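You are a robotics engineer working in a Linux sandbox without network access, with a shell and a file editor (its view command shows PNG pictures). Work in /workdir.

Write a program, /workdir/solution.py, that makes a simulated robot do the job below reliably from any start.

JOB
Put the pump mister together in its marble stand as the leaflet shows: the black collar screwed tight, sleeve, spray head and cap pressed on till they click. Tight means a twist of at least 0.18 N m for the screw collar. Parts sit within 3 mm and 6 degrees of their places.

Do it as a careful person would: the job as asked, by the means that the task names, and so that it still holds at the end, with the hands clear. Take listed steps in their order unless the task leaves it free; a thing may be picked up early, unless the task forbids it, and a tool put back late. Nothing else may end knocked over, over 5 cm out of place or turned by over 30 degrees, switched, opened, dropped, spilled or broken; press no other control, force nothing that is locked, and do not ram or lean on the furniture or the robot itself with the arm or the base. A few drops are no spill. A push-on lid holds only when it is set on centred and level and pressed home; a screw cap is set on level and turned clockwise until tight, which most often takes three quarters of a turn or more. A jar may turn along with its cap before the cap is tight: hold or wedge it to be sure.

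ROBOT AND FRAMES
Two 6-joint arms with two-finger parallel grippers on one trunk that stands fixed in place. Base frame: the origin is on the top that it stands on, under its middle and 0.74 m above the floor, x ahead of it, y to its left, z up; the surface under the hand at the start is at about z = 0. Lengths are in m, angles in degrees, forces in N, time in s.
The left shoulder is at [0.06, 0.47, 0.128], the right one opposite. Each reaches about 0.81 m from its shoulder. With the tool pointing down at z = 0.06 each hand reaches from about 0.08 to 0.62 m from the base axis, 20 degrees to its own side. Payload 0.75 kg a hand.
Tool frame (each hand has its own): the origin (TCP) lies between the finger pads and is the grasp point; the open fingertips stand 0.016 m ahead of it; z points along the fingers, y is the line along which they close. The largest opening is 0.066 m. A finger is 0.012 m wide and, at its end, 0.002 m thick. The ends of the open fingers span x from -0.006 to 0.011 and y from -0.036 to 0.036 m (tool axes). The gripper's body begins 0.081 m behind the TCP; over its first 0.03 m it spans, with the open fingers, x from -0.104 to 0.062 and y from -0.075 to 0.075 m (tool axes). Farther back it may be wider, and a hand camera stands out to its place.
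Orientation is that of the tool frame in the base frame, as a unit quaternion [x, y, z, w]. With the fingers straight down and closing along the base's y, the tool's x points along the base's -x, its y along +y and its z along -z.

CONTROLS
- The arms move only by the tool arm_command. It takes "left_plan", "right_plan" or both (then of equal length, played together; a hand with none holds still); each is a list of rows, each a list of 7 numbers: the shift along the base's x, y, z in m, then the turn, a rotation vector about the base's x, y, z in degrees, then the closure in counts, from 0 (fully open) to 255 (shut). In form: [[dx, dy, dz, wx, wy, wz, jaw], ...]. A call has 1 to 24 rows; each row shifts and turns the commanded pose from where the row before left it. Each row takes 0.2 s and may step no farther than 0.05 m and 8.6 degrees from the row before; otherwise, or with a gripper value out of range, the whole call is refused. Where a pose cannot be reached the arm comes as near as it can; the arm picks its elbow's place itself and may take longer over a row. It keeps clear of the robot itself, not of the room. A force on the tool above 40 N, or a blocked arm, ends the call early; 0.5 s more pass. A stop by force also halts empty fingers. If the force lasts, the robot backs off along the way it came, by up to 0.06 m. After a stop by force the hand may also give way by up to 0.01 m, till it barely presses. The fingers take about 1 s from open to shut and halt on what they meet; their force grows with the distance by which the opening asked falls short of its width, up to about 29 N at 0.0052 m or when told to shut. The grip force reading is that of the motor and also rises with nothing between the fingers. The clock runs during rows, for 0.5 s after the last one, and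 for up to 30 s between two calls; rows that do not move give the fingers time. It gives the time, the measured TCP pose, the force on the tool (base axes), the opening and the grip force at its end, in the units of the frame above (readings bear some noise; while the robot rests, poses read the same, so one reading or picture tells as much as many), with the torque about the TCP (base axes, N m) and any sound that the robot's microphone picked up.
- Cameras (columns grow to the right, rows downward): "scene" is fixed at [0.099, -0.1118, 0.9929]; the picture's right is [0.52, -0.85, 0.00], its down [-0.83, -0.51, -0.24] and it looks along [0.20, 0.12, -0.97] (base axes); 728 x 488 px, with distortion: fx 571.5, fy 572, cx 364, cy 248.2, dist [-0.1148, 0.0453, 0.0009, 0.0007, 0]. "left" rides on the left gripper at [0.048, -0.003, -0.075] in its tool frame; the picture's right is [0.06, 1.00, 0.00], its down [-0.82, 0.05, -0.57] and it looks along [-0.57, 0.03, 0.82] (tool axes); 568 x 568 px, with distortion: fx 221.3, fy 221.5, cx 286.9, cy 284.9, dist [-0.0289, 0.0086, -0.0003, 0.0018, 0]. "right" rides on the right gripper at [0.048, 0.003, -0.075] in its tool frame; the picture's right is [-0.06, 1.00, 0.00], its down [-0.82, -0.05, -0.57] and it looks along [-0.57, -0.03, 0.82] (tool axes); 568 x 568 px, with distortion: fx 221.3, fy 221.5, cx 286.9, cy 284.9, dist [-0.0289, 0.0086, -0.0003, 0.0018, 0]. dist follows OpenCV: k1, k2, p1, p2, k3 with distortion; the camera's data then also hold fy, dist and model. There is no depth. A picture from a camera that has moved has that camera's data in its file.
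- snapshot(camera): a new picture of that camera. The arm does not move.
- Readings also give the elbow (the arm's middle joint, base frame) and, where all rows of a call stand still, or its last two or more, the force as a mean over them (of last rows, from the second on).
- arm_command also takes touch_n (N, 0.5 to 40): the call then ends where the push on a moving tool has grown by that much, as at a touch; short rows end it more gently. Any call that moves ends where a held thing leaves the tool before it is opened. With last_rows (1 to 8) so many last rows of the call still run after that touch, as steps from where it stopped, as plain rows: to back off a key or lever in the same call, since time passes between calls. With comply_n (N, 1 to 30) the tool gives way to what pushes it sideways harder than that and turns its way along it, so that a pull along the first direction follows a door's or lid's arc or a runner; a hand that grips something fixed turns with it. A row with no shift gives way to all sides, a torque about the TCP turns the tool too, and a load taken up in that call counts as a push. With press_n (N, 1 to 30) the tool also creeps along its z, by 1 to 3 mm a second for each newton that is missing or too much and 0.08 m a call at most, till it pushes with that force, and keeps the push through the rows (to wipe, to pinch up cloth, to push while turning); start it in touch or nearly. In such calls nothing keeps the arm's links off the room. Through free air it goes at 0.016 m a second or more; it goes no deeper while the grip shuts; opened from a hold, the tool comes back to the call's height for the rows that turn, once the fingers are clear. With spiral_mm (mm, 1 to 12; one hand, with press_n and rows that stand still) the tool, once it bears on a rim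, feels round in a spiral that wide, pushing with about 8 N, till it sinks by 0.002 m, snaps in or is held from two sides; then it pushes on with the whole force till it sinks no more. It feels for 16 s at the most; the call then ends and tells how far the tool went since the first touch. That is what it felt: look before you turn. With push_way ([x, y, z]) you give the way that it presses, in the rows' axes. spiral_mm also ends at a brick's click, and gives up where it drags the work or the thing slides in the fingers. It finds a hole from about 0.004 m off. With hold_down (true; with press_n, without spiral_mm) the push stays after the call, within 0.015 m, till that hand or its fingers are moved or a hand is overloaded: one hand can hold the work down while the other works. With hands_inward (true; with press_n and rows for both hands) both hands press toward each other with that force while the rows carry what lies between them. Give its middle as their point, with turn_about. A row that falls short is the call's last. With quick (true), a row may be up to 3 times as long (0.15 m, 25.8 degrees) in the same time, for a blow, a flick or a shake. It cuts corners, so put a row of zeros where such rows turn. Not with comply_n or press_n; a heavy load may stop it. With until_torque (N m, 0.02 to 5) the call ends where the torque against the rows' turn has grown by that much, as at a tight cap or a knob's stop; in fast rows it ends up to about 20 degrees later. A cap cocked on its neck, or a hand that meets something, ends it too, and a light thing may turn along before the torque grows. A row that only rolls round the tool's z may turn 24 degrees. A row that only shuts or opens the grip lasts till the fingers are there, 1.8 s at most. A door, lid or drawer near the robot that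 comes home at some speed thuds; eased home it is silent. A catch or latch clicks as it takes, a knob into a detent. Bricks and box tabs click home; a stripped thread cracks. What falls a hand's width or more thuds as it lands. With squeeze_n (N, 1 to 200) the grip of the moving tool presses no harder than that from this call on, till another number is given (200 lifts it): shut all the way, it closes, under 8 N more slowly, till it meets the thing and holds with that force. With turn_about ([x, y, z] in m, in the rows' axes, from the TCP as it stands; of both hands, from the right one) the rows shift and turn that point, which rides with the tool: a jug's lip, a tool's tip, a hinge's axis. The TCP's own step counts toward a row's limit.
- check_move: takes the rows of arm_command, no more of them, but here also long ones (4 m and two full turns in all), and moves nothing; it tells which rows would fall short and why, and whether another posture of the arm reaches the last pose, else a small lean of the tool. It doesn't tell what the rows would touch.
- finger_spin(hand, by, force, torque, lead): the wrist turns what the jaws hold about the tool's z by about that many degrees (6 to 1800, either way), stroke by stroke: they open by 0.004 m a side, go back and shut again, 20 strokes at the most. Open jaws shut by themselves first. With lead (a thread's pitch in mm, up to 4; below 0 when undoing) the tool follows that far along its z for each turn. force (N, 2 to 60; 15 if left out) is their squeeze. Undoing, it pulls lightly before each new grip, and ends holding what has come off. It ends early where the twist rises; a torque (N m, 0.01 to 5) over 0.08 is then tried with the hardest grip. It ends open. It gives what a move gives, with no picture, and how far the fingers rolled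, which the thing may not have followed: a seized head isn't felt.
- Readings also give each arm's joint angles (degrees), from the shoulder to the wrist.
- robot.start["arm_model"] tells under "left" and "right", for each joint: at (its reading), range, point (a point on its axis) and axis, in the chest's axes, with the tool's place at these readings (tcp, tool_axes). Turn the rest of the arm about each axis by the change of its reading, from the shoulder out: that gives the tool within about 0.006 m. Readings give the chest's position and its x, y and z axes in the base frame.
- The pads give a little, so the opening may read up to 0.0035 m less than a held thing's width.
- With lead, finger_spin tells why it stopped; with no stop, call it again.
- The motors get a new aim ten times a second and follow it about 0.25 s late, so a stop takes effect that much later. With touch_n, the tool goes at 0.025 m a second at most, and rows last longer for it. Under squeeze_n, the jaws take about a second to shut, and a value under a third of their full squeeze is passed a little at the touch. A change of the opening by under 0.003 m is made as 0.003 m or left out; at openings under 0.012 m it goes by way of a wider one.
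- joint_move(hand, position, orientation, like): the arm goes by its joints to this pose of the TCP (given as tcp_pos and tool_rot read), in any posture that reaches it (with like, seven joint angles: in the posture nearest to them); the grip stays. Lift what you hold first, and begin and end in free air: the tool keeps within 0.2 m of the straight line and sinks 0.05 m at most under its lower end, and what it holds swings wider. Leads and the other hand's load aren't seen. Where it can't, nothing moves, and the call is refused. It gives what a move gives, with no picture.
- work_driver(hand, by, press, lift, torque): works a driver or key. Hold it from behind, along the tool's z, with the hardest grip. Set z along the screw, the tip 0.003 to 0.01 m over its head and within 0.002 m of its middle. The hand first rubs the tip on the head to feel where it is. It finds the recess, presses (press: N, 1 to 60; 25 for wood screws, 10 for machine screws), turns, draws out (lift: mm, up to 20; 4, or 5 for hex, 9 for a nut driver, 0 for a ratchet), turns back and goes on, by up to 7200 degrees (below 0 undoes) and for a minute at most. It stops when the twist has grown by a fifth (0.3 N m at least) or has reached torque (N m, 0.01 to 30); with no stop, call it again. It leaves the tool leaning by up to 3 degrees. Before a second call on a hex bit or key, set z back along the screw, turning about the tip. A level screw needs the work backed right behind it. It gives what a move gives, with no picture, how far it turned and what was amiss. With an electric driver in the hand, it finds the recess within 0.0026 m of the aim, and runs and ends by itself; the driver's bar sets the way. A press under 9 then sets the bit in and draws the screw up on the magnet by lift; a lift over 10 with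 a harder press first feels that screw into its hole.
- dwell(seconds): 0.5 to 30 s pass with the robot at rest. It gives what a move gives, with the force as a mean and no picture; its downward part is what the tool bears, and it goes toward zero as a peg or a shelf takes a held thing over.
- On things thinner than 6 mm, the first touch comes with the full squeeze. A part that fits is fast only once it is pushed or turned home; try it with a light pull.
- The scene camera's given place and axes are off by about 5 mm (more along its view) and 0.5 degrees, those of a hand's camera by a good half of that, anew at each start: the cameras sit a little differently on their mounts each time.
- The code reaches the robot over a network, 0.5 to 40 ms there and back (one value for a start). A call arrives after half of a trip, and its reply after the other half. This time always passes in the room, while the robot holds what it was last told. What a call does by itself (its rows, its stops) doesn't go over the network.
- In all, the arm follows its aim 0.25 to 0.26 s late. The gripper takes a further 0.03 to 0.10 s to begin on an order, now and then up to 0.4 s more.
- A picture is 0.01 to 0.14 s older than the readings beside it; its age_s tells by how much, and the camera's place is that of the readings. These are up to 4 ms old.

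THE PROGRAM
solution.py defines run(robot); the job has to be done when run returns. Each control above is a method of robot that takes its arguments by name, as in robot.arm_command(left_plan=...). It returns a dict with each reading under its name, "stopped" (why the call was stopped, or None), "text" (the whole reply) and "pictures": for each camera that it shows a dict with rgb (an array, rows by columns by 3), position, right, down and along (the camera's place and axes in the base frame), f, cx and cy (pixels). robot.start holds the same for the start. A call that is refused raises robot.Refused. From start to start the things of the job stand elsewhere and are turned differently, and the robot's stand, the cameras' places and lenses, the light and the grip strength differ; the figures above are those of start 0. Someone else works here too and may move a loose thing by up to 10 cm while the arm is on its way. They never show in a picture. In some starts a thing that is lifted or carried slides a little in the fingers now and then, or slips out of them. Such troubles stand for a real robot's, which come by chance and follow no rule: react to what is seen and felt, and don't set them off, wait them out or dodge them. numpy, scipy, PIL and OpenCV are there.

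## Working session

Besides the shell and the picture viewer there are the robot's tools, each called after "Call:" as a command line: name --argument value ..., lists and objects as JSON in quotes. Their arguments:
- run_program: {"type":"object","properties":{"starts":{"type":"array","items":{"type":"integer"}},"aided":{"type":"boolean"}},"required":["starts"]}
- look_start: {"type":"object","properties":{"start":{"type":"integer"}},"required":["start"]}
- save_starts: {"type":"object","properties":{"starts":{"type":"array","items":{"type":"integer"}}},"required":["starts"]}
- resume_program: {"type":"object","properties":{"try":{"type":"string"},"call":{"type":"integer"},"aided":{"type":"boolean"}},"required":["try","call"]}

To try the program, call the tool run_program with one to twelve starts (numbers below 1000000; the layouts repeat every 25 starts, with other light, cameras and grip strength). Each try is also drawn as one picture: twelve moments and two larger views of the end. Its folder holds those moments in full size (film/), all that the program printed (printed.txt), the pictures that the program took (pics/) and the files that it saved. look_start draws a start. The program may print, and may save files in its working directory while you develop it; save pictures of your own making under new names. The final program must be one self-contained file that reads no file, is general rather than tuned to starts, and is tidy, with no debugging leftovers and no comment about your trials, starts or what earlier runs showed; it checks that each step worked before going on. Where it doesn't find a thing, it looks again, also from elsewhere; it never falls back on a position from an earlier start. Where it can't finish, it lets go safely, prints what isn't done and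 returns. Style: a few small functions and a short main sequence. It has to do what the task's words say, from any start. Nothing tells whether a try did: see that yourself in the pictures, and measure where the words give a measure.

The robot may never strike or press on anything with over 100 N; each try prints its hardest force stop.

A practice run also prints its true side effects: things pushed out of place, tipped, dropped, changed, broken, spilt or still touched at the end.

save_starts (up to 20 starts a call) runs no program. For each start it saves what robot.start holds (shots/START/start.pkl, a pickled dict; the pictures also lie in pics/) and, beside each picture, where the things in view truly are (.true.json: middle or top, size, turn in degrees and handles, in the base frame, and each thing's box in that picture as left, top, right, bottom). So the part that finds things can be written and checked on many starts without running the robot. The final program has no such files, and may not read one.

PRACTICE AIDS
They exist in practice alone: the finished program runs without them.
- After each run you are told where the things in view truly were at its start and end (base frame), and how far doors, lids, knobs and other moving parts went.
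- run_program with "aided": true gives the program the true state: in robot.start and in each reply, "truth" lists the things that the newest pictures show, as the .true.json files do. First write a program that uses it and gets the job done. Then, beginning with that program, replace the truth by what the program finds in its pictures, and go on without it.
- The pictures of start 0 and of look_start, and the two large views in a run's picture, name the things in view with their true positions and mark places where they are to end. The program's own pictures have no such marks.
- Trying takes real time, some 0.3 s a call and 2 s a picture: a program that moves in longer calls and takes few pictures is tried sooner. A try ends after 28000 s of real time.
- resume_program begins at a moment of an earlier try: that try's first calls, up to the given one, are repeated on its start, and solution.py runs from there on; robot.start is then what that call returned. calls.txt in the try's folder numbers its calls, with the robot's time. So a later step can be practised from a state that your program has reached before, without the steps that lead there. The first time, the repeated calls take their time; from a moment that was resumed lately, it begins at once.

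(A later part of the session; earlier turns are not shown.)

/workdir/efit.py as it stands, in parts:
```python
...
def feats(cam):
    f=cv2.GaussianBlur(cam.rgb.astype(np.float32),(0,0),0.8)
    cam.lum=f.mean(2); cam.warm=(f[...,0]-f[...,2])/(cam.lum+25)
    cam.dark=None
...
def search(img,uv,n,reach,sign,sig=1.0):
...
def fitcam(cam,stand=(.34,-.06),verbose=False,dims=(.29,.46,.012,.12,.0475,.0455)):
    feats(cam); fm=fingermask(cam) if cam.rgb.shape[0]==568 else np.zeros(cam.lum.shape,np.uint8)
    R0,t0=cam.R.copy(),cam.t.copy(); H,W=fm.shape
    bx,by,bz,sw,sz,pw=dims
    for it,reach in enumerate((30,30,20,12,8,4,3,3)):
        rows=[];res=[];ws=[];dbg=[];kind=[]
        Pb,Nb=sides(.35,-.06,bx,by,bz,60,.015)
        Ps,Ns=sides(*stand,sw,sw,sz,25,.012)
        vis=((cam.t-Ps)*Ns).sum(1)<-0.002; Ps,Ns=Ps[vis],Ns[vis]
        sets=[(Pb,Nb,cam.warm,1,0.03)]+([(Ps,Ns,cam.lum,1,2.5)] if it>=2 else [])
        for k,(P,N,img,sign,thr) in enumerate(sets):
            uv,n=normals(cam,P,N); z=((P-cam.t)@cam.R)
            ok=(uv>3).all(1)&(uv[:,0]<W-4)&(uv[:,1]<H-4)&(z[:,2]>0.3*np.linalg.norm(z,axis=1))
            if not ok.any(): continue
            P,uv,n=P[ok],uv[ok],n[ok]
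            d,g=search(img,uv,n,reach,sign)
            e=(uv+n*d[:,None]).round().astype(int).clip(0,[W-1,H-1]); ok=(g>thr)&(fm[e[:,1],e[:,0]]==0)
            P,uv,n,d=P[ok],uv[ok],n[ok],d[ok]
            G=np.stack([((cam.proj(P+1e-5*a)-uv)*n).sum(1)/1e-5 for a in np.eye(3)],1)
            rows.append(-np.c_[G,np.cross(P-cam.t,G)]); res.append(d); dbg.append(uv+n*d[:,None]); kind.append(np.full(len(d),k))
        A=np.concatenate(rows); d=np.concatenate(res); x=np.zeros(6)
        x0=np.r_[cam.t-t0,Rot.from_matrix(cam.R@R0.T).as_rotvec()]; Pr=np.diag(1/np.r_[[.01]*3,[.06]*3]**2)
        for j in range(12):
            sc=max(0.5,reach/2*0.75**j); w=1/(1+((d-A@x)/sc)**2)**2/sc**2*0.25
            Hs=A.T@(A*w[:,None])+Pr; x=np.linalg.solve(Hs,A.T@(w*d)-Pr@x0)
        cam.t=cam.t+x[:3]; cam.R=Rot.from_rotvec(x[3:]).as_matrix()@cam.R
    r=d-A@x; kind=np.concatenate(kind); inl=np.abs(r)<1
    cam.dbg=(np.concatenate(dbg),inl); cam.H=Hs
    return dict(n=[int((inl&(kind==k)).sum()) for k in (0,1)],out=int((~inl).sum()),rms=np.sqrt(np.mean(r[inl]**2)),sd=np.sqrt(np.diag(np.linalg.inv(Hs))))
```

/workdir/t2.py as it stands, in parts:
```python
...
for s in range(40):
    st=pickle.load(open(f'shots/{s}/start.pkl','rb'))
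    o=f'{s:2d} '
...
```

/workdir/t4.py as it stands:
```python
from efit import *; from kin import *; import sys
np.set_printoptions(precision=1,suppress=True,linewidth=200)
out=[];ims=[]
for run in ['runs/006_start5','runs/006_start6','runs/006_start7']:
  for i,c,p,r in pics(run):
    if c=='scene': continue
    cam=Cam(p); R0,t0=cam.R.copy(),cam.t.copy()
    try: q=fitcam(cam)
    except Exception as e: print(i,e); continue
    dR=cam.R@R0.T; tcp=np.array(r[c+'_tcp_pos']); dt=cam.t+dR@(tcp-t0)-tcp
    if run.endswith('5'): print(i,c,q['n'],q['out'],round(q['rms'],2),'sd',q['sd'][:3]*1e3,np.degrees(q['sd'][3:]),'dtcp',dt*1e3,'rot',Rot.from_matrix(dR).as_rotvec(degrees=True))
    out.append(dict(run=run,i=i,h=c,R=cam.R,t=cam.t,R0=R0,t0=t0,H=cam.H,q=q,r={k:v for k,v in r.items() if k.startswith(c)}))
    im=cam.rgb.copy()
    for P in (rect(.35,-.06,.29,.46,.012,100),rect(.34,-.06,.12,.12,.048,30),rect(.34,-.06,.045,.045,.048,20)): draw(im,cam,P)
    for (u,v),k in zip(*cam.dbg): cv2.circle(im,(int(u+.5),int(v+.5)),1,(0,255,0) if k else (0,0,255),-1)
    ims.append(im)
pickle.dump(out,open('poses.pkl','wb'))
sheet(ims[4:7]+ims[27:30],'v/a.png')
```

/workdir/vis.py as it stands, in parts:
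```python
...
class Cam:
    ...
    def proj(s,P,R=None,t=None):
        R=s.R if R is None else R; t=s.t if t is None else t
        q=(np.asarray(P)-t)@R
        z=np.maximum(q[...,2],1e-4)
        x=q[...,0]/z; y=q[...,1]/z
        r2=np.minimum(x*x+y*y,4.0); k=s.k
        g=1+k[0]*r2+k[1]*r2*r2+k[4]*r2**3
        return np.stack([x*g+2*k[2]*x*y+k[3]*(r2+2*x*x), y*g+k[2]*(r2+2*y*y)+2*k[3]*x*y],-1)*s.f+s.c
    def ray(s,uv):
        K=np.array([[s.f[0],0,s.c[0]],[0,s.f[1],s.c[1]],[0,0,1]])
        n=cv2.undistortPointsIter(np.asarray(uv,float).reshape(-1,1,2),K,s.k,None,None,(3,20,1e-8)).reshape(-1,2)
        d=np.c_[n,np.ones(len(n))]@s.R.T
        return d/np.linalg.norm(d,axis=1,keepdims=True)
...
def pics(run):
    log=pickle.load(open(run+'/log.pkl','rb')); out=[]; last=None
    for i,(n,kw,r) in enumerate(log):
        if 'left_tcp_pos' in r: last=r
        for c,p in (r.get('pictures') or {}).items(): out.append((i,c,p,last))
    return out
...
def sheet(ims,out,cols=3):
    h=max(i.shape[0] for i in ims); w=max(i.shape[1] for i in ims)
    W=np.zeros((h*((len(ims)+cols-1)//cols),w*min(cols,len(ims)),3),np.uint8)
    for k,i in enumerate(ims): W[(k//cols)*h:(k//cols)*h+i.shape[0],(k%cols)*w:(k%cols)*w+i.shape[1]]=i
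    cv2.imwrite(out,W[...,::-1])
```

```bash
cd /workdir; python3 - <<'E'
import re
s=open('efit.py').read()
s=s.replace("rows=[];res=[];ws=[];dbg=[];kind=[]","rows=[];res=[];ws=[];dbg=[];kind=[];obs=[]")
s=s.replace("P,uv,n=P[ok],uv[ok],n[ok]","P,uv,n,N=P[ok],uv[ok],n[ok],N[ok]").replace("P,uv,n,d=P[ok],uv[ok],n[ok],d[ok]","P,uv,n,d,N=P[ok],uv[ok],n[ok],d[ok],N[ok]; obs.append(np.c_[P,N,uv+n*d[:,None],n,np.full(len(d),k)])")
s=s.replace("cam.H=Hs","cam.H=Hs; cam.obs=np.concatenate(obs)[np.abs(r)<1.5]")
open('efit.py','w').write(s)
s=open('t4.py').read()
s=s.replace("H=cam.H,","H=cam.H,obs=cam.obs,").replace("if run.endswith('5'): print","if 0: print")
open('t4.py','w').write(s)
E
python3 t4.py; cat > t6.py <<'E'
from efit import *; from kin import *
from scipy.optimize import least_squares
np.set_printoptions(precision=2,suppress=True,linewidth=220)
D=pickle.load(open('poses.pkl','rb'))
def solve(run,h,model):
    st=pickle.load(open(run+'/log.pkl','rb'))[0][2]; K=Kin(st,h); S=[d for d in D if d['run']==run and d['h']==h]
    cam=Cam(st['pictures'][h]); f0,c0,k0=cam.f.copy(),cam.c.copy(),cam.k.copy()
    pri=dict(q=np.radians([1,2,2,3,3,4]),mt=[.003]*3,mr=[.007]*3,bt=[.003]*3,br=[.01]*3,sag=[.05,.05,.3,.3,.3],play=[.005]*6,lens=[2,2,2,.01],dims=[.002]*7,bias=[.5,.5],gs=[.01]*3,link=[.002]*12)
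    pri={k:np.array(v) for k,v in pri.items() if k in ('q','mt','mr')+tuple(model)}
    sd=np.concatenate(list(pri.values())); idx=np.cumsum([0]+[len(v) for v in pri.values()])
    pre=[];qp=None
    for d in S:
        q=np.array(d['r'][h+'_joint angles'])[J]; p,R,Jm=K.fk(q,True)
        com=p+R@np.array([-0.02,0,-0.11]); tau=-(Jm[:3]+np.cross(Jm[3:].T,com-p).T)[2]
        pre.append((q,p,R,tau,np.zeros(6) if qp is None else np.tanh((q-qp)/.3),Jm)); qp=q
    def fun(z,ret=False):
        x={k:(z*sd)[idx[i]:idx[i+1]] for i,k in enumerate(pri)}; out=[]
        if 'lens' in x: cam.f=f0+x['lens'][0]; cam.c=c0+x['lens'][1:3]; cam.k=k0+[x['lens'][3],0,0,0,0]
        for d,(q,p,R,tau,sg,Jm) in zip(S,pre):
            dq=x['q'].copy()
            if 'sag' in x: dq[1:]+=x['sag']*tau[1:]
            if 'gs' in x: dq[3:]+=x['gs']*np.tanh(tau[3:]/.01)
            if 'play' in x: dq+=x['play']*sg
            p1,R1=K.fk(q+np.degrees(dq)); dR=R1@R.T
            t=p1+dR@(d['t0']-p)+R1@x['mt']; Rc=Rot.from_rotvec(R1@x['mr']).as_matrix()@dR@d['R0']
            if 'link' in x:
                A=Jm[3:].T; L=x['link'].reshape(4,3)
                for j in range(4):
                    u=A[j+1]; v=np.cross(A[j+1],A[j+2]) if j else np.cross([0,0,1],u)
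                    if j==0: w=np.cross(u,[0,0,1]); 
                    v=v/(np.linalg.norm(v)+1e-9); t=t+L[j]@np.array([u,v,np.cross(u,v)])
            if 'bt' in x:
                B=Rot.from_rotvec(x['br']).as_matrix(); t=B@(t-K.pt[1])+K.pt[1]+x['bt']; Rc=B@Rc
            o=d['obs']; P=o[:,:3].copy(); N=o[:,3:6]; k=o[:,10]; b=0
            if 'dims' in x:
                m=x['dims']; P+=N*np.where(k==0,N[:,0]**2*m[0]+N[:,1]**2*m[1],m[2])[:,None]; P[:,2]+=k*m[3]; P[:,0]+=k*m[4]; P[:,1]+=k*m[5]
            if 'bias' in x: b=x['bias'][k.astype(int)]
            out.append(((cam.proj(P,Rc,t)-o[:,6:8])*o[:,8:10]).sum(1)+b)
        if ret: return x,out
        return np.r_[np.concatenate(out)/0.5,z]
    r=least_squares(fun,np.zeros(len(sd)),loss='soft_l1',max_nfev=12)
    x,out=fun(r.x,True); a=np.concatenate(out)
    print(run[-1],h[0],'rms %.2f med %.2f'%(a.std(),np.median(np.abs(a))*1.48),{k:np.round(np.degrees(v) if k in('q','mr','br','play','gs') else v*1e3 if k in('mt','bt','dims','link') else v,2).tolist() for k,v in x.items() if k in model[-1:]+['q','mt']})
for model in ([],['bt','br','dims'],['bt','br','dims','lens'],['bt','br','dims','sag'],['bt','br','dims','play'],['bt','br','dims','sag','play','lens']):
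    print('==',model)
    for run in sorted(set(d['run'] for d in D))[:2]:
        for h in ('left','right'): solve(run,h,model)
E
time python3 t6.py
```

```text
== []
5 l rms 0.58 med 0.50 {'q': [1.16, -0.37, 0.58, -2.42, -1.47, 1.8], 'mt': [2.62, -0.97, -6.39]}
5 r rms 0.64 med 0.49 {'q': [-0.44, 0.01, -0.34, 0.26, 1.26, -5.28], 'mt': [-1.66, -0.75, -1.09]}
6 l rms 0.74 med 0.62 {'q': [0.56, 0.76, -0.53, -3.1, 1.51, 1.49], 'mt': [-1.02, 1.64, -0.85]}
6 r rms 1.06 med 0.62 {'q': [2.5, 0.38, -0.09, -6.31, -0.99, -2.08], 'mt': [-1.03, 5.2, 2.29]}
== ['bt', 'br', 'dims']
5 l rms 0.31 med 0.24 {'q': [0.63, -0.15, 0.15, -2.56, -1.42, 1.7], 'mt': [2.08, 0.13, -5.11], 'dims': [-0.15, 0.17, 0.07, 1.01, -0.26, 0.55, 0.0]}
5 r rms 0.30 med 0.20 {'q': [-0.17, 0.04, -0.45, 0.47, 1.63, -5.13], 'mt': [-1.11, 0.86, -1.27], 'dims': [-0.76, -1.12, 0.15, 0.69, -0.14, -0.18, 0.0]}
6 l rms 0.28 med 0.21 {'q': [0.72, -0.05, 0.47, -2.75, 1.25, 1.41], 'mt': [0.04, 0.72, -0.09], 'dims': [-0.48, -0.35, 0.12, 0.58, -0.15, 0.1, 0.0]}
6 r rms 0.70 med 0.19 {'q': [1.76, 0.22, 0.1, -6.29, -1.32, 0.25], 'mt': [-0.44, 0.89, 3.1], 'dims': [-0.54, -0.54, 0.27, 0.46, -0.22, -0.06, 0.0]}
== ['bt', 'br', 'dims', 'lens']
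5 l rms 0.28 med 0.20 {'q': [0.64, -0.35, 0.28, -2.57, -1.48, 1.58], 'mt': [1.56, -0.13, -4.03], 'lens': [-0.46, -0.44, -1.84, 0.0]}
5 r rms 0.30 med 0.19 {'q': [-0.17, -0.03, -0.43, 0.46, 1.63, -5.15], 'mt': [-0.97, 0.51, -0.87], 'lens': [-0.06, -0.34, -0.54, -0.0]}
6 l rms 0.26 med 0.18 {'q': [0.73, -0.25, 0.53, -2.75, 1.25, 1.37], 'mt': [-0.32, 0.53, 0.86], 'lens': [-0.46, -0.23, -1.24, -0.0]}
6 r rms 0.70 med 0.18 {'q': [1.75, 0.14, 0.11, -6.3, -1.31, 0.25], 'mt': [-0.28, 0.56, 3.51], 'lens': [-0.08, -0.46, -0.49, -0.0]}
== ['bt', 'br', 'dims', 'sag']
5 l rms 0.31 med 0.25 {'q': [0.63, -0.49, 0.28, -2.55, -1.46, 1.64], 'mt': [1.63, -0.22, -4.33], 'sag': [0.01, 0.01, 0.03, 0.01, -0.01]}
5 r rms 0.29 med 0.20 {'q': [-0.16, -0.56, -0.17, 0.46, 1.78, -5.24], 'mt': [-1.1, 0.92, -2.56], 'sag': [0.01, -0.01, -0.02, -0.03, 0.07]}
6 l rms 0.27 med 0.20 {'q': [0.73, 0.03, 0.44, -2.76, 1.39, 1.4], 'mt': [0.31, 0.79, -0.73], 'sag': [-0.0, -0.0, -0.0, -0.02, -0.0]}
6 r rms 0.70 med 0.18 {'q': [1.59, -0.13, 0.01, -6.32, -1.18, 0.14], 'mt': [-0.33, 0.97, 1.44], 'sag': [0.0, 0.01, -0.03, -0.06, -0.06]}
== ['bt', 'br', 'dims', 'play']
5 l rms 0.30 med 0.23 {'q': [0.62, -0.13, 0.13, -2.55, -1.44, 1.63], 'mt': [2.01, 0.09, -5.05], 'play': [-0.0, 0.0, 0.0, 0.01, -0.01, -0.0]}
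5 r rms 0.29 med 0.19 {'q': [-0.16, -0.07, -0.44, 0.46, 1.59, -5.19], 'mt': [-1.23, 0.9, -1.37], 'play': [-0.01, 0.01, 0.01, 0.01, 0.01, -0.01]}
6 l rms 0.27 med 0.20 {'q': [0.72, -0.01, 0.46, -2.74, 1.21, 1.47], 'mt': [0.16, 0.88, 0.13], 'play': [0.0, -0.01, -0.0, 0.01, -0.01, -0.0]}
6 r rms 0.70 med 0.19 {'q': [1.8, 0.27, 0.09, -6.29, -1.34, 0.26], 'mt': [-0.36, 0.85, 3.03], 'play': [0.0, -0.01, 0.0, 0.0, 0.01, 0.01]}
== ['bt', 'br', 'dims', 'sag', 'play', 'lens']
5 l rms 0.50 med 0.43 {'q': [0.8, -0.72, 0.46, -2.49, -1.36, 1.74], 'mt': [0.38, -0.0, -1.46], 'lens': [-0.48, -0.29, -0.77, -0.0]}
5 r rms 0.28 med 0.18 {'q': [-0.16, -0.51, -0.32, 0.46, 1.73, -5.27], 'mt': [-1.03, 0.89, -1.66], 'lens': [0.13, -0.13, -0.34, -0.0]}
6 l rms 0.25 med 0.17 {'q': [0.73, -0.12, 0.44, -2.74, 1.21, 1.47], 'mt': [-0.32, 0.67, 1.47], 'lens': [-0.38, -0.19, -1.07, -0.0]}
6 r rms 0.72 med 0.22 {'q': [1.58, 0.27, -0.06, -6.32, -1.18, 0.17], 'mt': [-0.23, 0.72, 0.74], 'lens': [0.28, -0.59, -0.29, 0.0]}
real	0m22.133s
user	0m41.623s
sys	0m0.188s
```

```bash
cd /workdir; cat > t7.py <<'E'
from vis import *; from kin import *
np.set_printoptions(precision=2,suppress=True,linewidth=200)
def series(run,h):
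    log=pickle.load(open(run+'/log.pkl','rb')); st=log[0][2]; K=Kin(st,h)
    p=np.array(st[h+'_tcp_pos']); R=Rot.from_quat(st[h+'_tool_rot']); out=[]; qp=None
    for i,(n,kw,r) in enumerate(log):
        if h+'_tcp_pos' not in r: continue
        for q in kw.get(h+'_plan',[]):
            p=p+q[:3]; R=Rot.from_rotvec(q[3:6],degrees=True)*R
        q=np.array(r[h+'_joint angles'])[J]
        qc,_=K.ik(p,R.as_matrix(),q); qm,_=K.ik(np.array(r[h+'_tcp_pos']),Rot.from_quat(r[h+'_tool_rot']).as_matrix(),q)
        p1,R1,Jm=K.fk(q,True); tau=Jm.T@np.r_[r[h+'_ft_force'],r[h+'_ft_torque']]
        if h+'_plan' in kw and qp is not None: out.append((qc-qm,tau,qm-qp,Jm,p1,R1,q))
        qp=qm
    return [np.array(a) for a in zip(*out)]
if __name__=='__main__':
  e,tau,dq,Jm,p,R,q=series('runs/005_start5','right')
  for j in range(6):
    a=np.polyfit(e[:44,j],tau[:44,j],1); print(j,'Nm/deg',a,'Nm/rad',a[0]*57.3,'res',np.std(tau[:44,j]-np.polyval(a,e[:44,j])),'range',tau[:,j].min(),tau[:,j].max())
  for run in ['runs/006_start5','runs/006_start6','runs/006_start7']:
    for h in ('left','right'):
        e,tau,dq,Jm,p,R,q=series(run,h); o=''
        for j in range(6):
            ok=np.abs(dq[:,j])>1.5
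            # gravity regressors: first moments of hand, forearm, upper arm
            G=[]
            for v in (np.zeros(3),[0,0,-.1],[-.05,0,-.1]):
                G.append([-(Ji[:3]+np.cross(Ji[3:].T,Ri@v).T)[2,j] for Ji,Ri in zip(Jm,R)])
            A=np.c_[np.sign(dq[:,j]),np.ones(len(e)),np.array(G).T[:,2:] if j else np.zeros((len(e),0))]
            x=np.linalg.lstsq(A[ok],e[ok,j],rcond=None)[0]
            o+=f' | {x} {np.std(e[ok,j]-A[ok]@x):.2f} t{np.mean(tau[ok,j]*np.sign(dq[ok,j])):.2f}'
        print(run[-1],h[0],o)
E
python3 t7.py
```

```text
0 Nm/deg [-0.28 -0.06] Nm/rad -16.068278881789976 res 0.2355057883054653 range -0.5504223541554152 0.6002196229915489
1 Nm/deg [0.72 0.44] Nm/rad 41.49541319950271 res 1.0579444377802831 range -1.7167688731538955 1.824649698853943
2 Nm/deg [-4.01 -1.48] Nm/rad -229.81611570502193 res 1.0120509570412435 range -3.125784540688141 3.6982980248011144
3 Nm/deg [-0.02  0.01] Nm/rad -1.0867902681541197 res 0.10451145038320252 range -0.19062954674883342 0.2722860514400527
4 Nm/deg [ 3.55 -0.31] Nm/rad 203.39637279350606 res 1.2726901045554022 range -2.35056353673467 2.598396485606222
5 Nm/deg [-0.05 -0.  ] Nm/rad -2.8739602649790994 res 0.019932405014769214 range -0.05017141919788822 0.038724310511941126
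5 l  | [0.04 0.43] 0.23 t-0.15 | [ 0.55  0.97 -2.01] 0.32 t0.39 | [ 0.42  1.47 -4.71] 0.61 t-2.47 | [ 0.24 -1.16  9.37] 0.32 t-0.08 | [ 0.19 -0.4  -2.63] 0.69 t0.59 | [  0.06   0.9  -16.83] 0.36 t-0.01
5 r  | [-0.02  0.25] 0.25 t-0.10 | [ 0.67  1.1  -2.91] 0.20 t0.53 | [  0.65   4.54 -12.99] 0.40 t-2.73 | [ 0.19 -0.65 15.63] 0.26 t-0.07 | [ 0.11 -0.25  1.92] 0.57 t0.39 | [  0.     0.47 -30.09] 0.35 t-0.01
6 l  | [0.15 0.36] 0.23 t-0.07 | [ 0.67  1.24 -3.1 ] 0.33 t0.33 | [ 0.49  1.89 -5.01] 0.57 t-2.54 | [ 0.29 -1.03  8.77] 0.39 t-0.07 | [ 0.23 -0.55 -0.01] 0.58 t0.50 | [  0.05   0.8  -22.2 ] 0.43 t-0.01
6 r  | [0.02 0.27] 0.26 t-0.05 | [ 0.78  1.76 -4.53] 0.19 t0.52 | [  0.56   5.73 -15.76] 0.45 t-2.49 | [ 0.2  -0.76 14.7 ] 0.33 t-0.04 | [ 0.23 -0.82  7.51] 0.54 t0.42 | [  0.09   0.41 -42.89] 0.37 t-0.01
7 l  | [0.1 0.4] 0.18 t-0.20 | [ 0.61  1.12 -2.89] 0.31 t0.26 | [ 0.33  2.96 -7.4 ] 0.54 t-2.27 | [ 0.27 -1.03 11.92] 0.42 t-0.02 | [ 0.2  -0.73  0.06] 0.64 t0.54 | [  0.02   0.85 -23.12] 0.45 t-0.01
7 r  | [-0.06  0.18] 0.26 t0.02 | [ 0.75  1.47 -3.86] 0.19 t0.40 | [  0.51   5.4  -14.89] 0.44 t-2.37 | [ 0.16 -0.71 15.98] 0.24 t-0.10 | [ 0.29 -0.9   7.93] 0.49 t0.47 | [ -0.04   0.26 -39.89] 0.31 t-0.01
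```

```bash
cd /workdir; cat > t8.py <<'E'
from t7 import *
for run,h in (('runs/006_start5','right'),('runs/006_start7','left')):
    e,tau,dq,Jm,p,R,q=series(run,h)
    for i in range(len(e)): print('dq',np.round(dq[i]),'e',e[i],'tau',np.round(tau[i],1),'q',np.round(q[i]))
E
python3 t8.py
```

```text
dq [ -5. -25.  43.   4. -41. -64.] e [ 0.48 -0.44  0.57 -1.07 -1.02  1.03] tau [ 0.1 -0.2 -2.3  0.  -1.2 -0. ] q [ 36. -17. 122.   4.  53. -23.]
dq [ 12.  38. -53.  -5.  37.  48.] e [ 0.07  0.41 -0.98 -0.01  0.52  0.29] tau [-0.1  0.7  2.4 -0.1  1.5 -0. ] q [48. 20. 69. -1. 90. 25.]
dq [ -3. -26.  37.   4. -14. -64.] e [ 0.5  -0.64  0.77 -0.97 -1.2   0.79] tau [-0.  -0.2 -2.7 -0.  -1.6 -0. ] q [ 45.  -5. 106.   3.  76. -39.]
dq [ 21.  21. -31. -14.  15.  42.] e [ 0.29  0.32 -0.58 -0.78 -0.03  0.58] tau [-0.4  0.9  3.   0.2  1.8  0. ] q [ 66.  15.  75. -11.  91.   3.]
dq [-23.  -5.  11.   1. -10. -32.] e [ 0.29 -1.1   0.57 -0.73 -0.72  0.48] tau [ 0.2 -0.2 -2.9 -0.2 -1.9  0. ] q [ 42.  10.  86.  -9.  80. -28.]
dq [ 20.   0.   1.  -4. -22.  51.] e [ 0.12  0.33 -0.91 -0.78  0.52  0.86] tau [0.1 0.1 1.9 0.3 1.3 0. ] q [ 63.  10.  87. -13.  59.  22.]
dq [ 1. -2.  1.  6. 35. -4.] e [ 0.15 -0.76  0.37 -0.3   0.31  0.29] tau [-0.1 -0.2 -2.7 -0.3 -2.  -0. ] q [63.  9. 88. -7. 94. 18.]
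dq [ -6.   1.  -5.   1. -23. -12.] e [ 0.29  0.42 -0.95 -0.8   0.11  0.56] tau [-0.2  0.9  2.7 -0.   1.8 -0. ] q [57. 10. 83. -7. 70.  6.]
dq [ -3. -31.  36.  -1.  -8. -29.] e [ 0.63 -0.19  0.51 -1.32 -0.85  1.64] tau [ 0.5 -0.4 -2.   0.1 -1.   0. ] q [ 54. -22. 120.  -8.  62. -23.]
dq [ 10.  25. -24.   9. -11.  60.] e [ 0.09  0.59 -1.17  0.15  0.14  0.04] tau [ 0.   1.1  3.2 -0.   1.9 -0. ] q [63.  3. 95.  1. 52. 37.]
dq [-2.  6. -6.  6.  3. -9.] e [ 0.15  0.52 -1.17 -0.22  0.63  0.04] tau [ 0.7  0.6  3.   0.   1.8 -0. ] q [61.  9. 89.  7. 54. 28.]
dq [ -9. -24.  23.  -5.   6. -64.] e [ 0.64 -0.94  1.28 -1.67 -1.42  1.17] tau [-0.1 -0.2 -2.2  0.1 -1.5  0.1] q [ 52. -14. 112.   2.  60. -37.]
dq [ -2.  38. -48. -11.  35.  57.] e [-0.05  0.32 -0.82 -0.23  0.38  0.48] tau [-0.5  0.7  3.1  0.1  2.2 -0. ] q [50. 24. 64. -9. 95. 20.]
dq [-19. -20.  28.  15. -12.   3.] e [-0.02 -0.44 -0.2   0.12  0.17 -0.05] tau [-0.2  0.  -2.5 -0.  -1.6  0. ] q [32.  4. 92.  6. 84. 23.]
dq [ 20.  18. -26.  -0. -10. -39.] e [ 0.54  0.36 -1.49 -0.97  0.34  0.39] tau [0.2 0.8 3.  0.  2.4 0. ] q [ 52.  22.  66.   6.  74. -16.]
dq [  1.   7. -10.  -3.  22.  -9.] e [ 0.67 -0.03 -0.28 -1.09 -0.42  0.23] tau [ 0.3  0.8  2.8  0.1  2.1 -0. ] q [ 53.  30.  56.   3.  96. -25.]
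dq [  1. -41.  57.  -0. -33.  37.] e [ 0.66 -0.61  0.27 -0.61 -0.02  0.81] tau [-0.2 -0.5 -2.8 -0.1 -1.5 -0.1] q [ 54. -11. 113.   3.  63.  12.]
dq [-16.  22. -33.   5.  25. -12.] e [ 0.27  0.47 -0.64 -0.47 -0.09  0.08] tau [ 0.   0.9  2.9 -0.3  1.6  0. ] q [38. 11. 79.  8. 88.  0.]
dq [ 13.  17. -20. -13.   0. -22.] e [ 0.22  0.16 -0.51 -0.9  -0.55 -0.03] tau [-0.5  1.2  3.2  0.1  2.4  0. ] q [ 51.  29.  59.  -5.  88. -22.]
dq [  3.  -8.  14.   7. -16.  37.] e [ 0.41 -1.06 -0.18 -0.39 -0.03  0.82] tau [-0.2 -0.4 -3.3 -0.1 -2.4 -0. ] q [54. 21. 73.  2. 72. 15.]
dq [-16. -21.  22.   3.  11. -23.] e [ 0.46 -1.11  0.96 -0.89 -0.41  0.51] tau [ 0.2 -0.2 -2.4  0.1 -1.7  0. ] q [38. -0. 96.  4. 83. -8.]
dq [ 26.  16. -17.  -5.   1. -10.] e [ 0.15 -0.08  0.1  -0.76 -0.38  0.12] tau [-0.3  0.8  2.9 -0.   1.8  0. ] q [ 64.  16.  79.  -1.  84. -18.]
dq [-26. -50.  37.   1.  13.  56.] e [-0.42 -0.31  0.93 -0.    0.11  0.15] tau [ 0.  -0.1 -1.7 -0.  -1.1 -0. ] q [ 39. -34. 116.   0.  98.  38.]
dq [ -8. -52.  54.   0.  -4.  -8.] e [ 0.41 -0.16  1.24 -0.17 -0.43  0.16] tau [ 0.2 -0.2 -1.9  0.1 -1.1  0. ] q [ 45. -30. 113.   0.  97.  45.]
dq [ -8.  34. -20.  15. -36. -67.] e [ 0.37  0.03  0.29 -0.98 -1.5   0.58] tau [ 0.7  0.2  1.9  0.   1.4 -0. ] q [ 37.   3.  94.  15.  61. -23.]
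dq [ 19.  12. -10. -23.   9.  58.] e [ 0.13  0.75 -0.66 -0.58 -0.06  0.57] tau [-0.1  0.7  2.8  0.2  1.7  0. ] q [56. 15. 83. -8. 70. 35.]
dq [ -2. -16.  20.  -1.  -7. -29.] e [ 0.35 -0.57  0.62 -1.23 -0.93  0.98] tau [ 0.5 -0.4 -2.6 -0.  -1.5  0. ] q [ 54.  -1. 103. -10.  63.   6.]
dq [ -6.  13. -13.  18. -18.  23.] e [ 0.13  0.68 -1.08 -0.62  0.08  0.72] tau [0.7 0.5 2.2 0.1 1.4 0. ] q [48. 12. 90.  8. 45. 30.]
dq [  8.  -9.  14.  13.   1. -39.] e [ 0.58 -0.78  0.34 -1.19 -0.91  0.85] tau [-0.3  0.2 -2.   0.1 -1.3 -0.1] q [ 56.   3. 104.  22.  46. -10.]
dq [-12.  10. -23. -10.  39.  14.] e [ 0.38  0.49 -0.27 -1.   -0.37  0.35] tau [ 0.4  0.7  2.5 -0.   1.4  0. ] q [44. 12. 81. 12. 85.  4.]
dq [  7. -19.  21. -13.  -2. -17.] e [ 0.78 -0.76  1.11 -1.12 -1.25  0.59] tau [-0.3  0.  -2.2 -0.1 -1.5  0. ] q [ 51.  -7. 102.  -2.  83. -13.]
dq [  8.  18. -13.  -1. -12. -33.] e [ 0.6  -0.1   0.63 -1.39 -1.91  1.  ] tau [0.1 0.5 2.2 0.1 1.5 0. ] q [ 59.  11.  89.  -3.  70. -45.]
dq [ -4.  -1.   4.  -2. -21.  98.] e [ 0.18 -0.35 -0.22 -0.2   0.11  0.42] tau [ 0.2  0.3 -1.4  0.1 -0.9  0. ] q [54. 10. 93. -5. 49. 53.]
dq [ -3.  18. -38.   9.  29. -85.] e [ 0.26 -0.22  0.7  -1.28 -1.43  0.14] tau [-0.3  1.5  3.2 -0.1  2.3  0. ] q [ 51.  28.  55.   4.  78. -33.]
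dq [  2. -23.  42.  -4.  -5.  45.] e [ 0.34 -0.62  0.54 -0.78 -0.83  0.73] tau [-0.2  0.3 -1.7 -0.1 -1.3 -0. ] q [53.  5. 98.  0. 73. 12.]
dq [ 12.  14. -26.   3.   5. -44.] e [ 0.48 -0.2   0.65 -0.95 -1.39  0.32] tau [ 0.2  0.7  2.8 -0.1  1.8 -0.1] q [ 65.  19.  72.   4.  78. -31.]
dq [-17.  -8.  12.  -8.  -4.   6.] e [ 0.41 -1.3   1.08 -1.34 -1.57  1.08] tau [ 0.3  0.1 -2.4  0.1 -1.8  0. ] q [ 47.  11.  84.  -5.  74. -25.]
dq [  3. -27.  31.   9.  -9.  17.] e [ 0.76 -0.52  0.91 -1.07 -1.33  1.4 ] tau [-0.1 -0.  -2.2 -0.1 -1.3 -0.1] q [ 51. -16. 116.   5.  65.  -8.]
dq [ 13.  26. -29.   8.  -6.  31.] e [ 0.15  0.81 -0.71 -0.35 -0.28  0.41] tau [ 0.4  0.4  2.4 -0.1  1.6  0. ] q [64. 10. 87. 13. 59. 24.]
dq [  2.  -2.   7. -22.   9.   6.] e [ 0.39 -0.44 -0.04 -0.87  0.19  0.84] tau [ 0.2  0.4 -2.   0.  -1.7  0. ] q [65.  7. 94. -9. 68. 29.]
dq [ -2.   8. -11.  24.  -4. -36.] e [ 0.28  0.35 -0.23 -0.87 -0.81  0.75] tau [0.7 0.4 1.9 0.  1.4 0. ] q [63. 16. 83. 15. 64. -7.]
dq [-16. -13.  15. -25.  -8. -28.] e [ 0.58 -1.29  1.56 -2.52 -2.05  2.24] tau [ 0.6 -0.  -2.5  0.1 -1.5  0. ] q [ 46.   2.  97. -10.  56. -35.]
dq [20.  6. -4.  4.  5. 64.] e [ 0.53  0.5  -0.28 -1.04 -0.62  1.36] tau [ 0.2  0.6  2.6  0.1  1.7 -0. ] q [66.  8. 93. -6. 61. 29.]
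dq [  3.  11. -20.  -7.   5. -30.] e [ 0.5   0.2  -0.14 -1.55 -0.43  1.17] tau [-1.1  0.4  2.4 -0.1  1.8  0.1] q [ 69.  19.  73. -13.  65.  -1.]
dq [-13.  -4.   9.   6.  22.  53.] e [-0.01 -0.66  0.37  0.12 -0.06  0.45] tau [ 0.1 -0.3 -2.6 -0.1 -2.  -0. ] q [56. 15. 82. -6. 87. 51.]
dq [ 11. -12.  17.  -9. -34. -19.] e [ 0.69 -0.46  0.18 -1.58 -0.32  1.71] tau [ 0.6  0.6 -1.7 -0.  -1.3 -0. ] q [ 67.   3.  99. -16.  53.  33.]
```

```bash
cd /workdir; cat > t8.py <<'E'
from t7 import *
for run in ['runs/006_start5','runs/006_start6','runs/006_start7']:
  for h in ('left','right'):
    e,tau,dq,Jm,p,R,q=series(run,h)
    st=pickle.load(open(run+'/log.pkl','rb'))[0][2]
    A=[];y=[];jj=[]
    for i in range(len(e)):
        Ji=np.linalg.inv(Jm[i]); B=np.degrees(Ji@np.block([[np.eye(3)*1e-3,np.zeros((3,3))],[np.zeros((3,3)),R[i]*np.pi/180]]))
        g=-(Jm[i][:3]+np.cross(Jm[i][3:].T,R[i]@[-0.02,0,-.1]).T)[2]
        for j in range(6):
            if abs(dq[i,j])<2: continue
            a=np.zeros(18); a[:6]=-B[j]; a[6+j]=np.sign(dq[i,j]); a[12+j]=g[j]
            A.append(a); y.append(e[i,j]); jj.append(j)
    A=np.array(A);y=np.array(y);jj=np.array(jj)
    x=np.linalg.solve(A.T@A+1e-4*np.eye(18),A.T@y); r=y-A@x
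    print(run[-1],h[0],'off',x[:6],'band',x[6:12],'grav',x[12:],'res',np.array([r[jj==j].std() for j in range(6)]), 'start',(Rot.from_quat(st[h+'_tool_rot']).inv()*Rot.from_quat([0,1,0,0])).as_rotvec(degrees=True),st[h+'_tcp_pos'][2])
E
python3 t8.py
```

```text
5 l off [-2.02  2.47  7.35  1.03 -0.6   0.07] band [0.06 0.64 0.38 0.12 0.01 0.2 ] grav [  0.    -2.52  -0.14  -5.93  -7.32 -11.2 ] res [0.13 0.2  0.29 0.18 0.28 0.18] start [ 0.8  -0.46 -0.34] 0.2903
5 r off [-0.56  0.19  6.24 -0.68 -0.93 -0.1 ] band [0.05 0.61 0.5  0.07 0.04 0.2 ] grav [ 0.   -2.11 -1.06 -2.93 -3.67  4.13] res [0.14 0.21 0.29 0.16 0.24 0.18] start [-0.57 -0.69 -0.11] 0.2358
6 l off [-0.54 -0.14  7.76  0.91 -0.64  0.12] band [0.13 0.69 0.53 0.13 0.14 0.17] grav [ 0.   -1.79 -1.57 -8.8  -0.97 -6.62] res [0.19 0.22 0.33 0.21 0.3  0.26] start [ 0.8  -0.57 -0.34] 0.2351
6 r off [-0.25  0.32  8.25 -0.72 -0.87  0.02] band [0.09 0.66 0.53 0.09 0.21 0.25] grav [  0.    -2.14  -1.73  -4.85   3.71 -12.17] res [0.17 0.24 0.29 0.26 0.2  0.24] start [-0.46 -0.8   0.23] 0.2354
7 l off [-0.25  0.62  8.45  0.96 -0.64  0.02] band [0.08 0.66 0.38 0.14 0.1  0.13] grav [ 0.   -2.06 -0.98 -4.37 -2.61 -8.44] res [0.13 0.15 0.15 0.2  0.2  0.24] start [ 0.8  -0.57 -0.23] 0.2347
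7 r off [-0.63  0.45  8.08 -0.68 -0.81  0.08] band [0.01 0.66 0.47 0.07 0.22 0.11] grav [  0.    -2.05  -1.77   0.85   2.56 -10.69] res [0.15 0.19 0.23 0.15 0.18 0.19] start [-0.34 -0.57  0.34] 0.259
```

```bash
cd /workdir; cat > t9.py <<'E'
from vis import *
P=[(i,c,p,r) for i,c,p,r in pics('runs/006_start5') if c=='right']
ims=[]
for k in (3,5,6,8):
    i,c,p,r=P[k]; im=p['rgb'].astype(np.float32)/255; im=(np.clip(im**0.5,0,1)*255).astype(np.uint8)
    im=cv2.resize(im[200:568,60:520],None,fx=2,fy=2,interpolation=cv2.INTER_CUBIC)
    for u in range(100,520,50): cv2.line(im,((u-60)*2,0),((u-60)*2,8),(255,0,0)); cv2.putText(im,str(u),((u-60)*2,20),0,.4,(255,0,0))
    for v in range(250,568,50): cv2.line(im,(0,(v-200)*2),(8,(v-200)*2),(255,0,0)); cv2.putText(im,str(v),(10,(v-200)*2),0,.4,(255,0,0))
    print(r['right_finger_gap']); ims.append(im)
sheet(ims,'v/a.png',2)
E
python3 t9.py
```

```text
0.066
0.035
0.019
0.0
```

View /workdir/v/a.png

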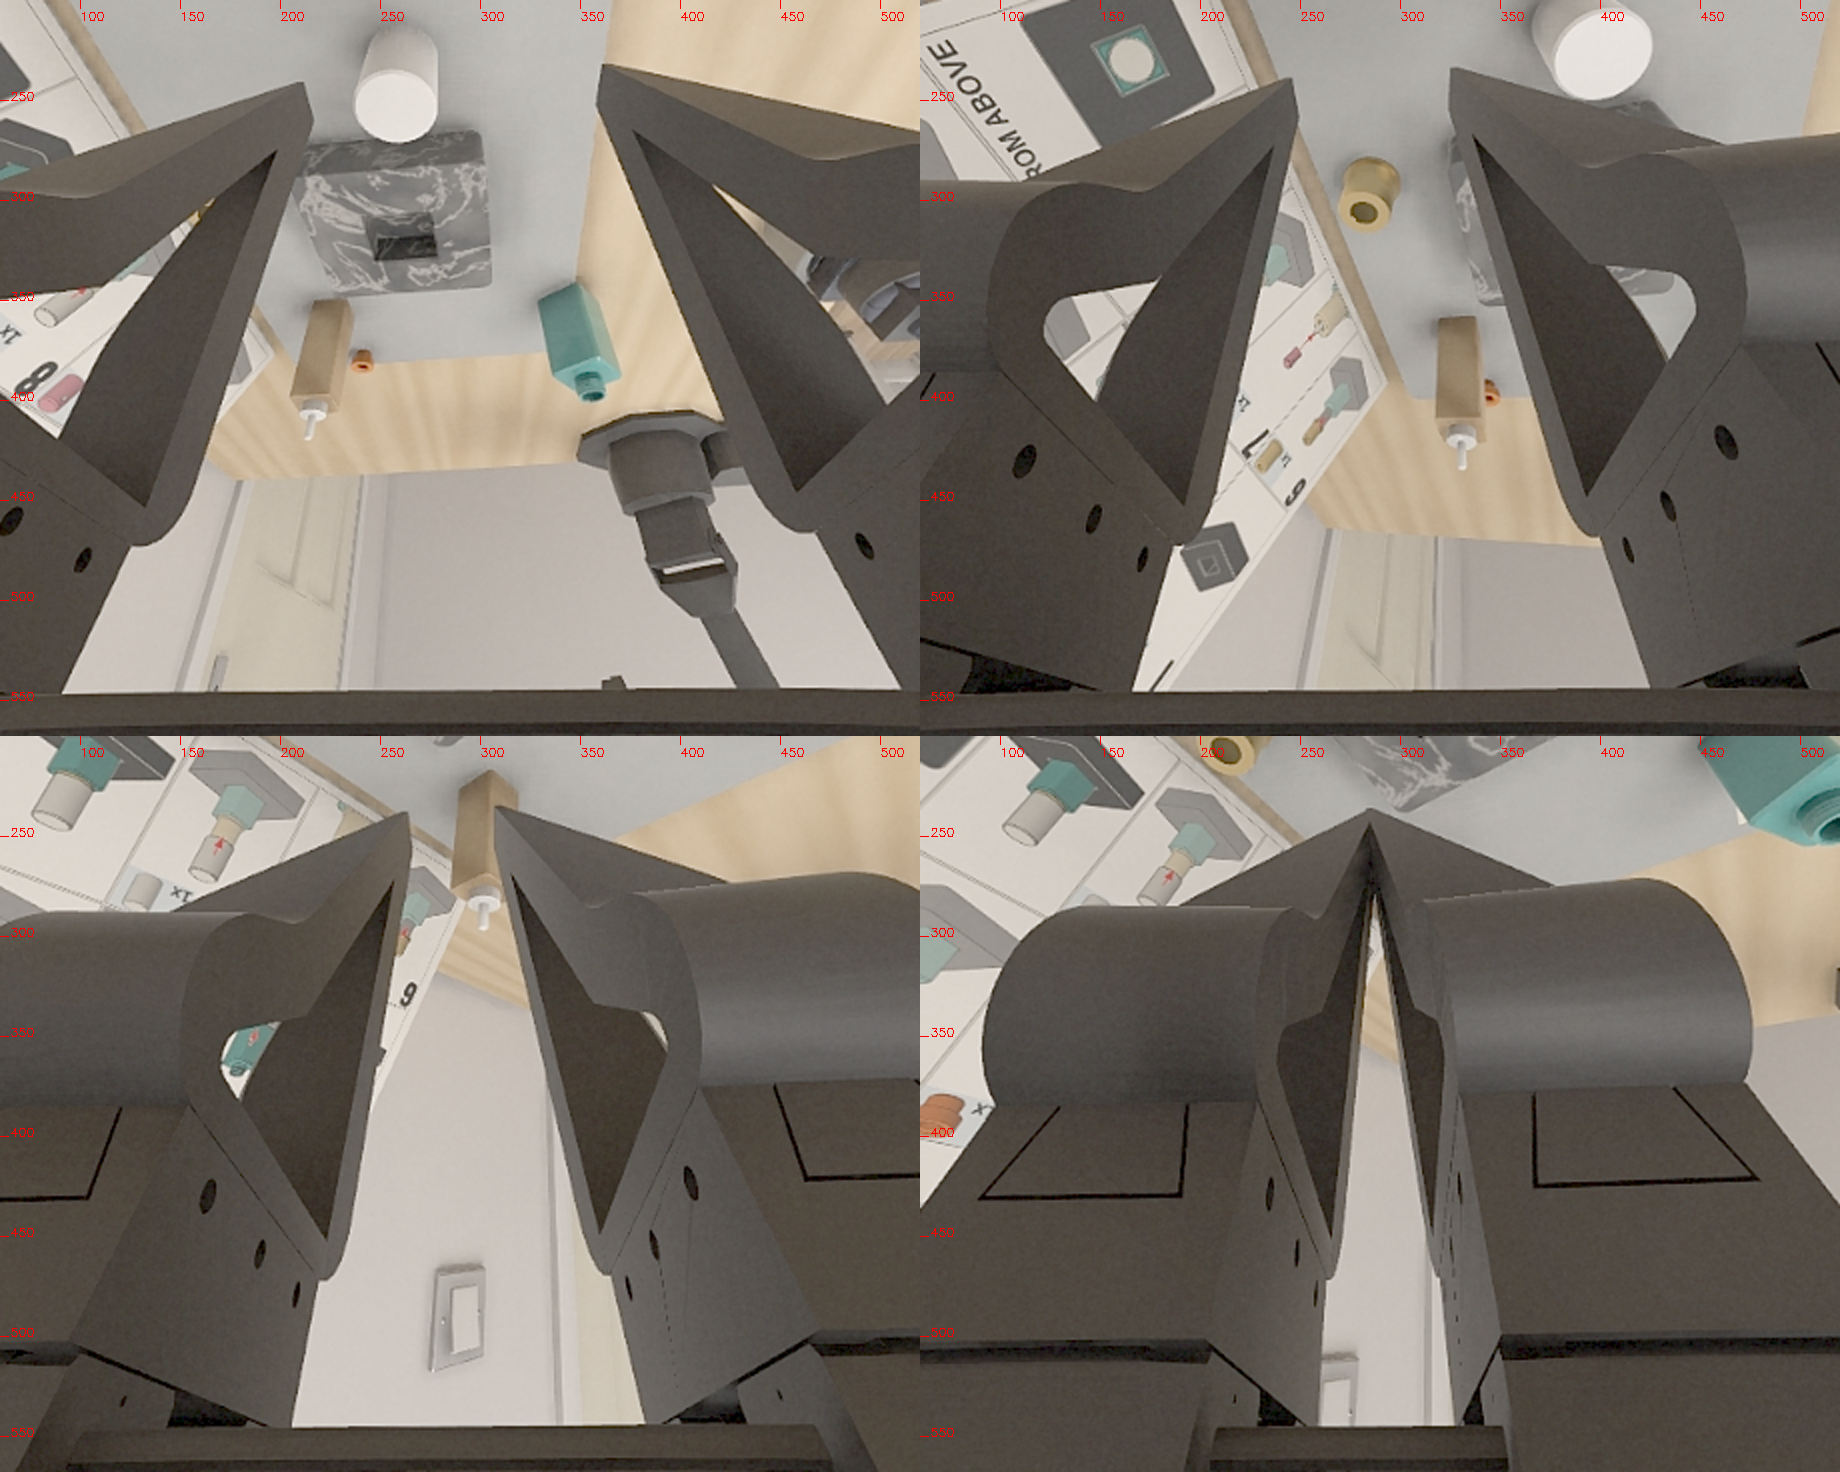

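```bash
cd /workdir; cat > t10.py <<'E'
from efit import *
from scipy.optimize import least_squares
from scipy.sparse import lil_matrix
np.set_printoptions(precision=2,suppress=True,linewidth=200)
S=[]
def add(key,p,r,h):
    cam=Cam(p); feats(cam); R=Rot.from_quat(r[h+'_tool_rot']).as_matrix(); t=np.array(r[h+'_tcp_pos'])
    cam.rel=((cam.t-t)@R,R.T@cam.R); cam.t,cam.R=cam.rel; S.append((key,cam,r[h+'_finger_gap']))
for s in range(40):
    st=pickle.load(open(f'shots/{s}/start.pkl','rb'))
    for h in ('left','right'): add((s,h),st['pictures'][h],st,h)
for s in (5,6,7):
    for i,c,p,r in pics(f'runs/006_start{s}'):
        if c!='scene' and i>0 and 0.005<r[c+'_finger_gap']<0.06: add((s,c),p,r,c)
keys=sorted(set(k for k,_,_ in S))
for k in keys[:2]+[(5,'left'),(5,'right')]: print(k,np.round([c.rel[0]*1000 for kk,c,g in S if kk==k],1).tolist())
cam=[c for k,c,g in S if k==(5,'right')][0]
def ony(uv,y):
    d=cam.ray([uv])[0]; return cam.t+d*(y-cam.t[1])/d[1]
# O, T1, T2, I
V=np.array([ony((140,267),-.043),ony((211,241),-.034),ony((216,260),-.033),ony((170,400),-.033)]); V[:,1]=-V[:,1]-.033
print(V*1000)
M={k:np.zeros(6) for k in keys}
SEG=[(0,1,.0,.85,10),(1,2,.2,.8,4),(2,3,.06,1,14)]
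def pts(V,gap):
    P=[];T=[]
    for sg in (-1,1):
        W=V.copy(); W[:,1]=sg*(W[:,1]+gap/2)
        for a,b,l,u,n in SEG:
            P.append(W[a]+np.linspace(l,u,n)[:,None]*(W[b]-W[a])); T.append(np.tile((W[b]-W[a])*sg,(n,1)))
    return np.concatenate(P),np.concatenate(T)
def pose(c,m): return Rot.from_rotvec(m[3:]).as_matrix()@c.rel[1],c.rel[0]+m[:3]
for reach in (12,8,4,2.5):
    O=[]
    for k,c,g in S:
        c.R,c.t=pose(c,M[k]); P,T=pts(V,g); uv=c.proj(P); t=c.proj(P+T*1e-3)-uv; n=np.c_[-t[:,1],t[:,0]]; n/=np.linalg.norm(n,axis=1,keepdims=True)
        d,gr=search(c.lum,uv,n,reach,1); O.append((uv+n*d[:,None],n,gr>6))
    sd=np.r_[[.002]*3,[.005]*3]
    def fun(x):
        Vv=x[:12].reshape(4,3)*1e-3; out=[]
        for (k,c,g),(o,n,ok) in zip(S,O):
            m=x[12+6*keys.index(k):][:6]*sd; P,_=pts(Vv,g)
            out.append(((c.proj(P,*pose(c,m))-o)*n).sum(1)*ok/0.4)
        return np.r_[np.concatenate(out),x[12:],(x[:12]-V.ravel()*1e3)/3]
    N=len(O[0][2]); sp=lil_matrix((N*len(S)+6*len(keys)+12,12+6*len(keys)),dtype=int)
    for i,(k,c,g) in enumerate(S): sp[i*N:(i+1)*N,:12]=1; j=12+6*keys.index(k); sp[i*N:(i+1)*N,j:j+6]=1
    for j in range(6*len(keys)): sp[N*len(S)+j,12+j]=1
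    for j in range(12): sp[N*len(S)+6*len(keys)+j,j]=1
    r=least_squares(fun,np.r_[V.ravel()*1e3,np.concatenate([M[k]/sd for k in keys])],jac_sparsity=sp,loss='soft_l1',max_nfev=25,x_scale='jac')
    V=r.x[:12].reshape(4,3)*1e-3; M={k:r.x[12+6*i:][:6]*sd for i,k in enumerate(keys)}
    res=r.fun[:N*len(S)].reshape(len(S),N)*.4; ok=np.array([o[2] for o in O])
    print(reach,'ok',ok.mean(),'med',np.median(np.abs(res[ok]))*1.48,(V*1e3).tolist())
print(np.round([np.median(res[ok[:,j],j]) for j in range(N)],1))
m=np.array([M[k] for k in keys]); print('mean',m.mean(0)*1e3,'sd',m.std(0)*1e3)
for h in ('left','right'):
    T=np.array([c.rel[0]+M[k][:3] for k,c,g in S[:80] if k[1]==h])*1e3; G=np.array([c.rel[0] for k,c,g in S[:80] if k[1]==h])*1e3
    print(h,T.mean(0),T.std(0),G.mean(0),G.std(0),[np.corrcoef(T[:,j],G[:,j])[0,1].round(2) for j in range(3)])
for s in (5,6,7):
    for h in ('left','right'): print(s,h,M[(s,h)][:3]*1e3,np.degrees(M[(s,h)][3:]))
E
time python3 t10.py
```

```text
(0, 'left') [[48.1, -2.3, -75.6]]
(0, 'right') [[47.2, 2.0, -75.3]]
(5, 'left') [[47.1, -2.8, -75.8], [46.9, -2.8, -75.3], [47.0, -2.5, -75.2], [46.9, -2.6, -75.8], [46.9, -2.3, -75.6], [47.2, -2.0, -75.5], [47.1, -2.3, -75.6], [47.0, -2.5, -75.6], [46.8, -2.9, -75.5]]
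(5, 'right') [[48.1, 3.5, -74.9], [47.6, 3.7, -75.2], [47.5, 4.0, -75.2], [47.7, 3.7, -75.6], [47.9, 3.7, -75.2], [47.2, 3.9, -75.0], [48.3, 3.7, -75.0], [48.5, 3.4, -75.2], [47.7, 4.1, -75.3]]
[[ 17.19  10.   -17.81]
 [  8.49   1.    19.53]
 [ -0.03   0.    16.86]
 [-11.51   0.   -43.44]]
12 ok 0.9490792410714286 med 0.3807238999065332 [[16.993805714333305, 11.773796752666952, -17.078232994455377], [8.915704312047284, 0.3637894214850251, 17.891317822718335], [-1.003553319785402, 0.05891801534177048, 16.654208985288015], [-15.93119001301905, 3.3561576550515158, -35.3220479681266]]
8 ok 0.9655412946428571 med 0.16778694839504563 [[15.464619568181185, 15.685559879721419, -17.235620951638158], [8.775576462462704, 0.20011977562630962, 17.00706175328684], [-1.2956862479475446, -0.04718263558732533, 16.355829977254214], [-20.70935994673647, 5.330504617252378, -37.34381936552731]]
4 ok 0.9595424107142857 med 0.16106804093812344 [[15.201005488298598, 17.03390996821446, -18.46091567212069], [8.534905628898562, 0.19277701246770584, 16.95026685544303], [-1.5643315616747664, -0.03776647894730714, 16.330683724214477], [-21.26944014699279, 5.514165896413049, -36.85400368222439]]
2.5 ok 0.9547991071428571 med 0.15936346848946006 [[15.193429474482397, 17.06320794498113, -18.496365182046397], [8.542931688701092, 0.18703793448826272, 16.921696674635918], [-1.566026940035696, -0.03725579174051213, 16.3162804746632], [-21.280603261496672, 5.512190173025335, -36.94089212776083]]
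[ 0.   0.   0.   0.  -0.   0.  -0.  -0.  -0.   0.  -0.  -0.   0.   0.   0.   0.   0.   0.   0.   0.   0.   0.   0.   0.   0.  -0.   0.  -0.  -0.  -0.  -0.  -0.   0.   0.   0.   0.   0.   0.1  0.
  0.   0.  -0.  -0.  -0.  -0.  -0.  -0.  -0.  -0.   0.   0.   0.  -0.  -0.   0.  -0. ]
mean [ 0.04 -0.26  0.03 -0.62 -0.05  0.05] sd [2.49 1.74 2.73 3.96 2.54 4.37]
left [ 47.49  -3.47 -75.27] [2.04 1.62 2.57] [ 47.56  -2.91 -75.71] [0.65 0.54 0.18] [np.float64(0.06), np.float64(0.15), np.float64(-0.22)]
right [ 47.62   3.02 -75.39] [2.47 1.53 2.74] [ 47.47   3.   -75.01] [0.94 0.79 0.2 ] [np.float64(-0.21), np.float64(-0.13), np.float64(-0.22)]
5 left [ 1.71 -0.74 -4.5 ] [-0.48 -0.    0.  ]
5 right [-1.08 -0.6  -1.38] [-0.12  0.01  0.15]
6 left [-0.58  1.62  0.75] [-0.01 -0.17  0.04]
6 right [0.65 1.33 2.17] [ 0.06 -0.14  0.2 ]
7 left [ 0.29 -0.14  0.87] [ 0.06 -0.09  0.52]
7 right [ 4.66  3.51 -8.03] [ 0.14 -0.16  0.49]
real	0m28.945s
user	0m28.560s
sys	0m0.476s
```

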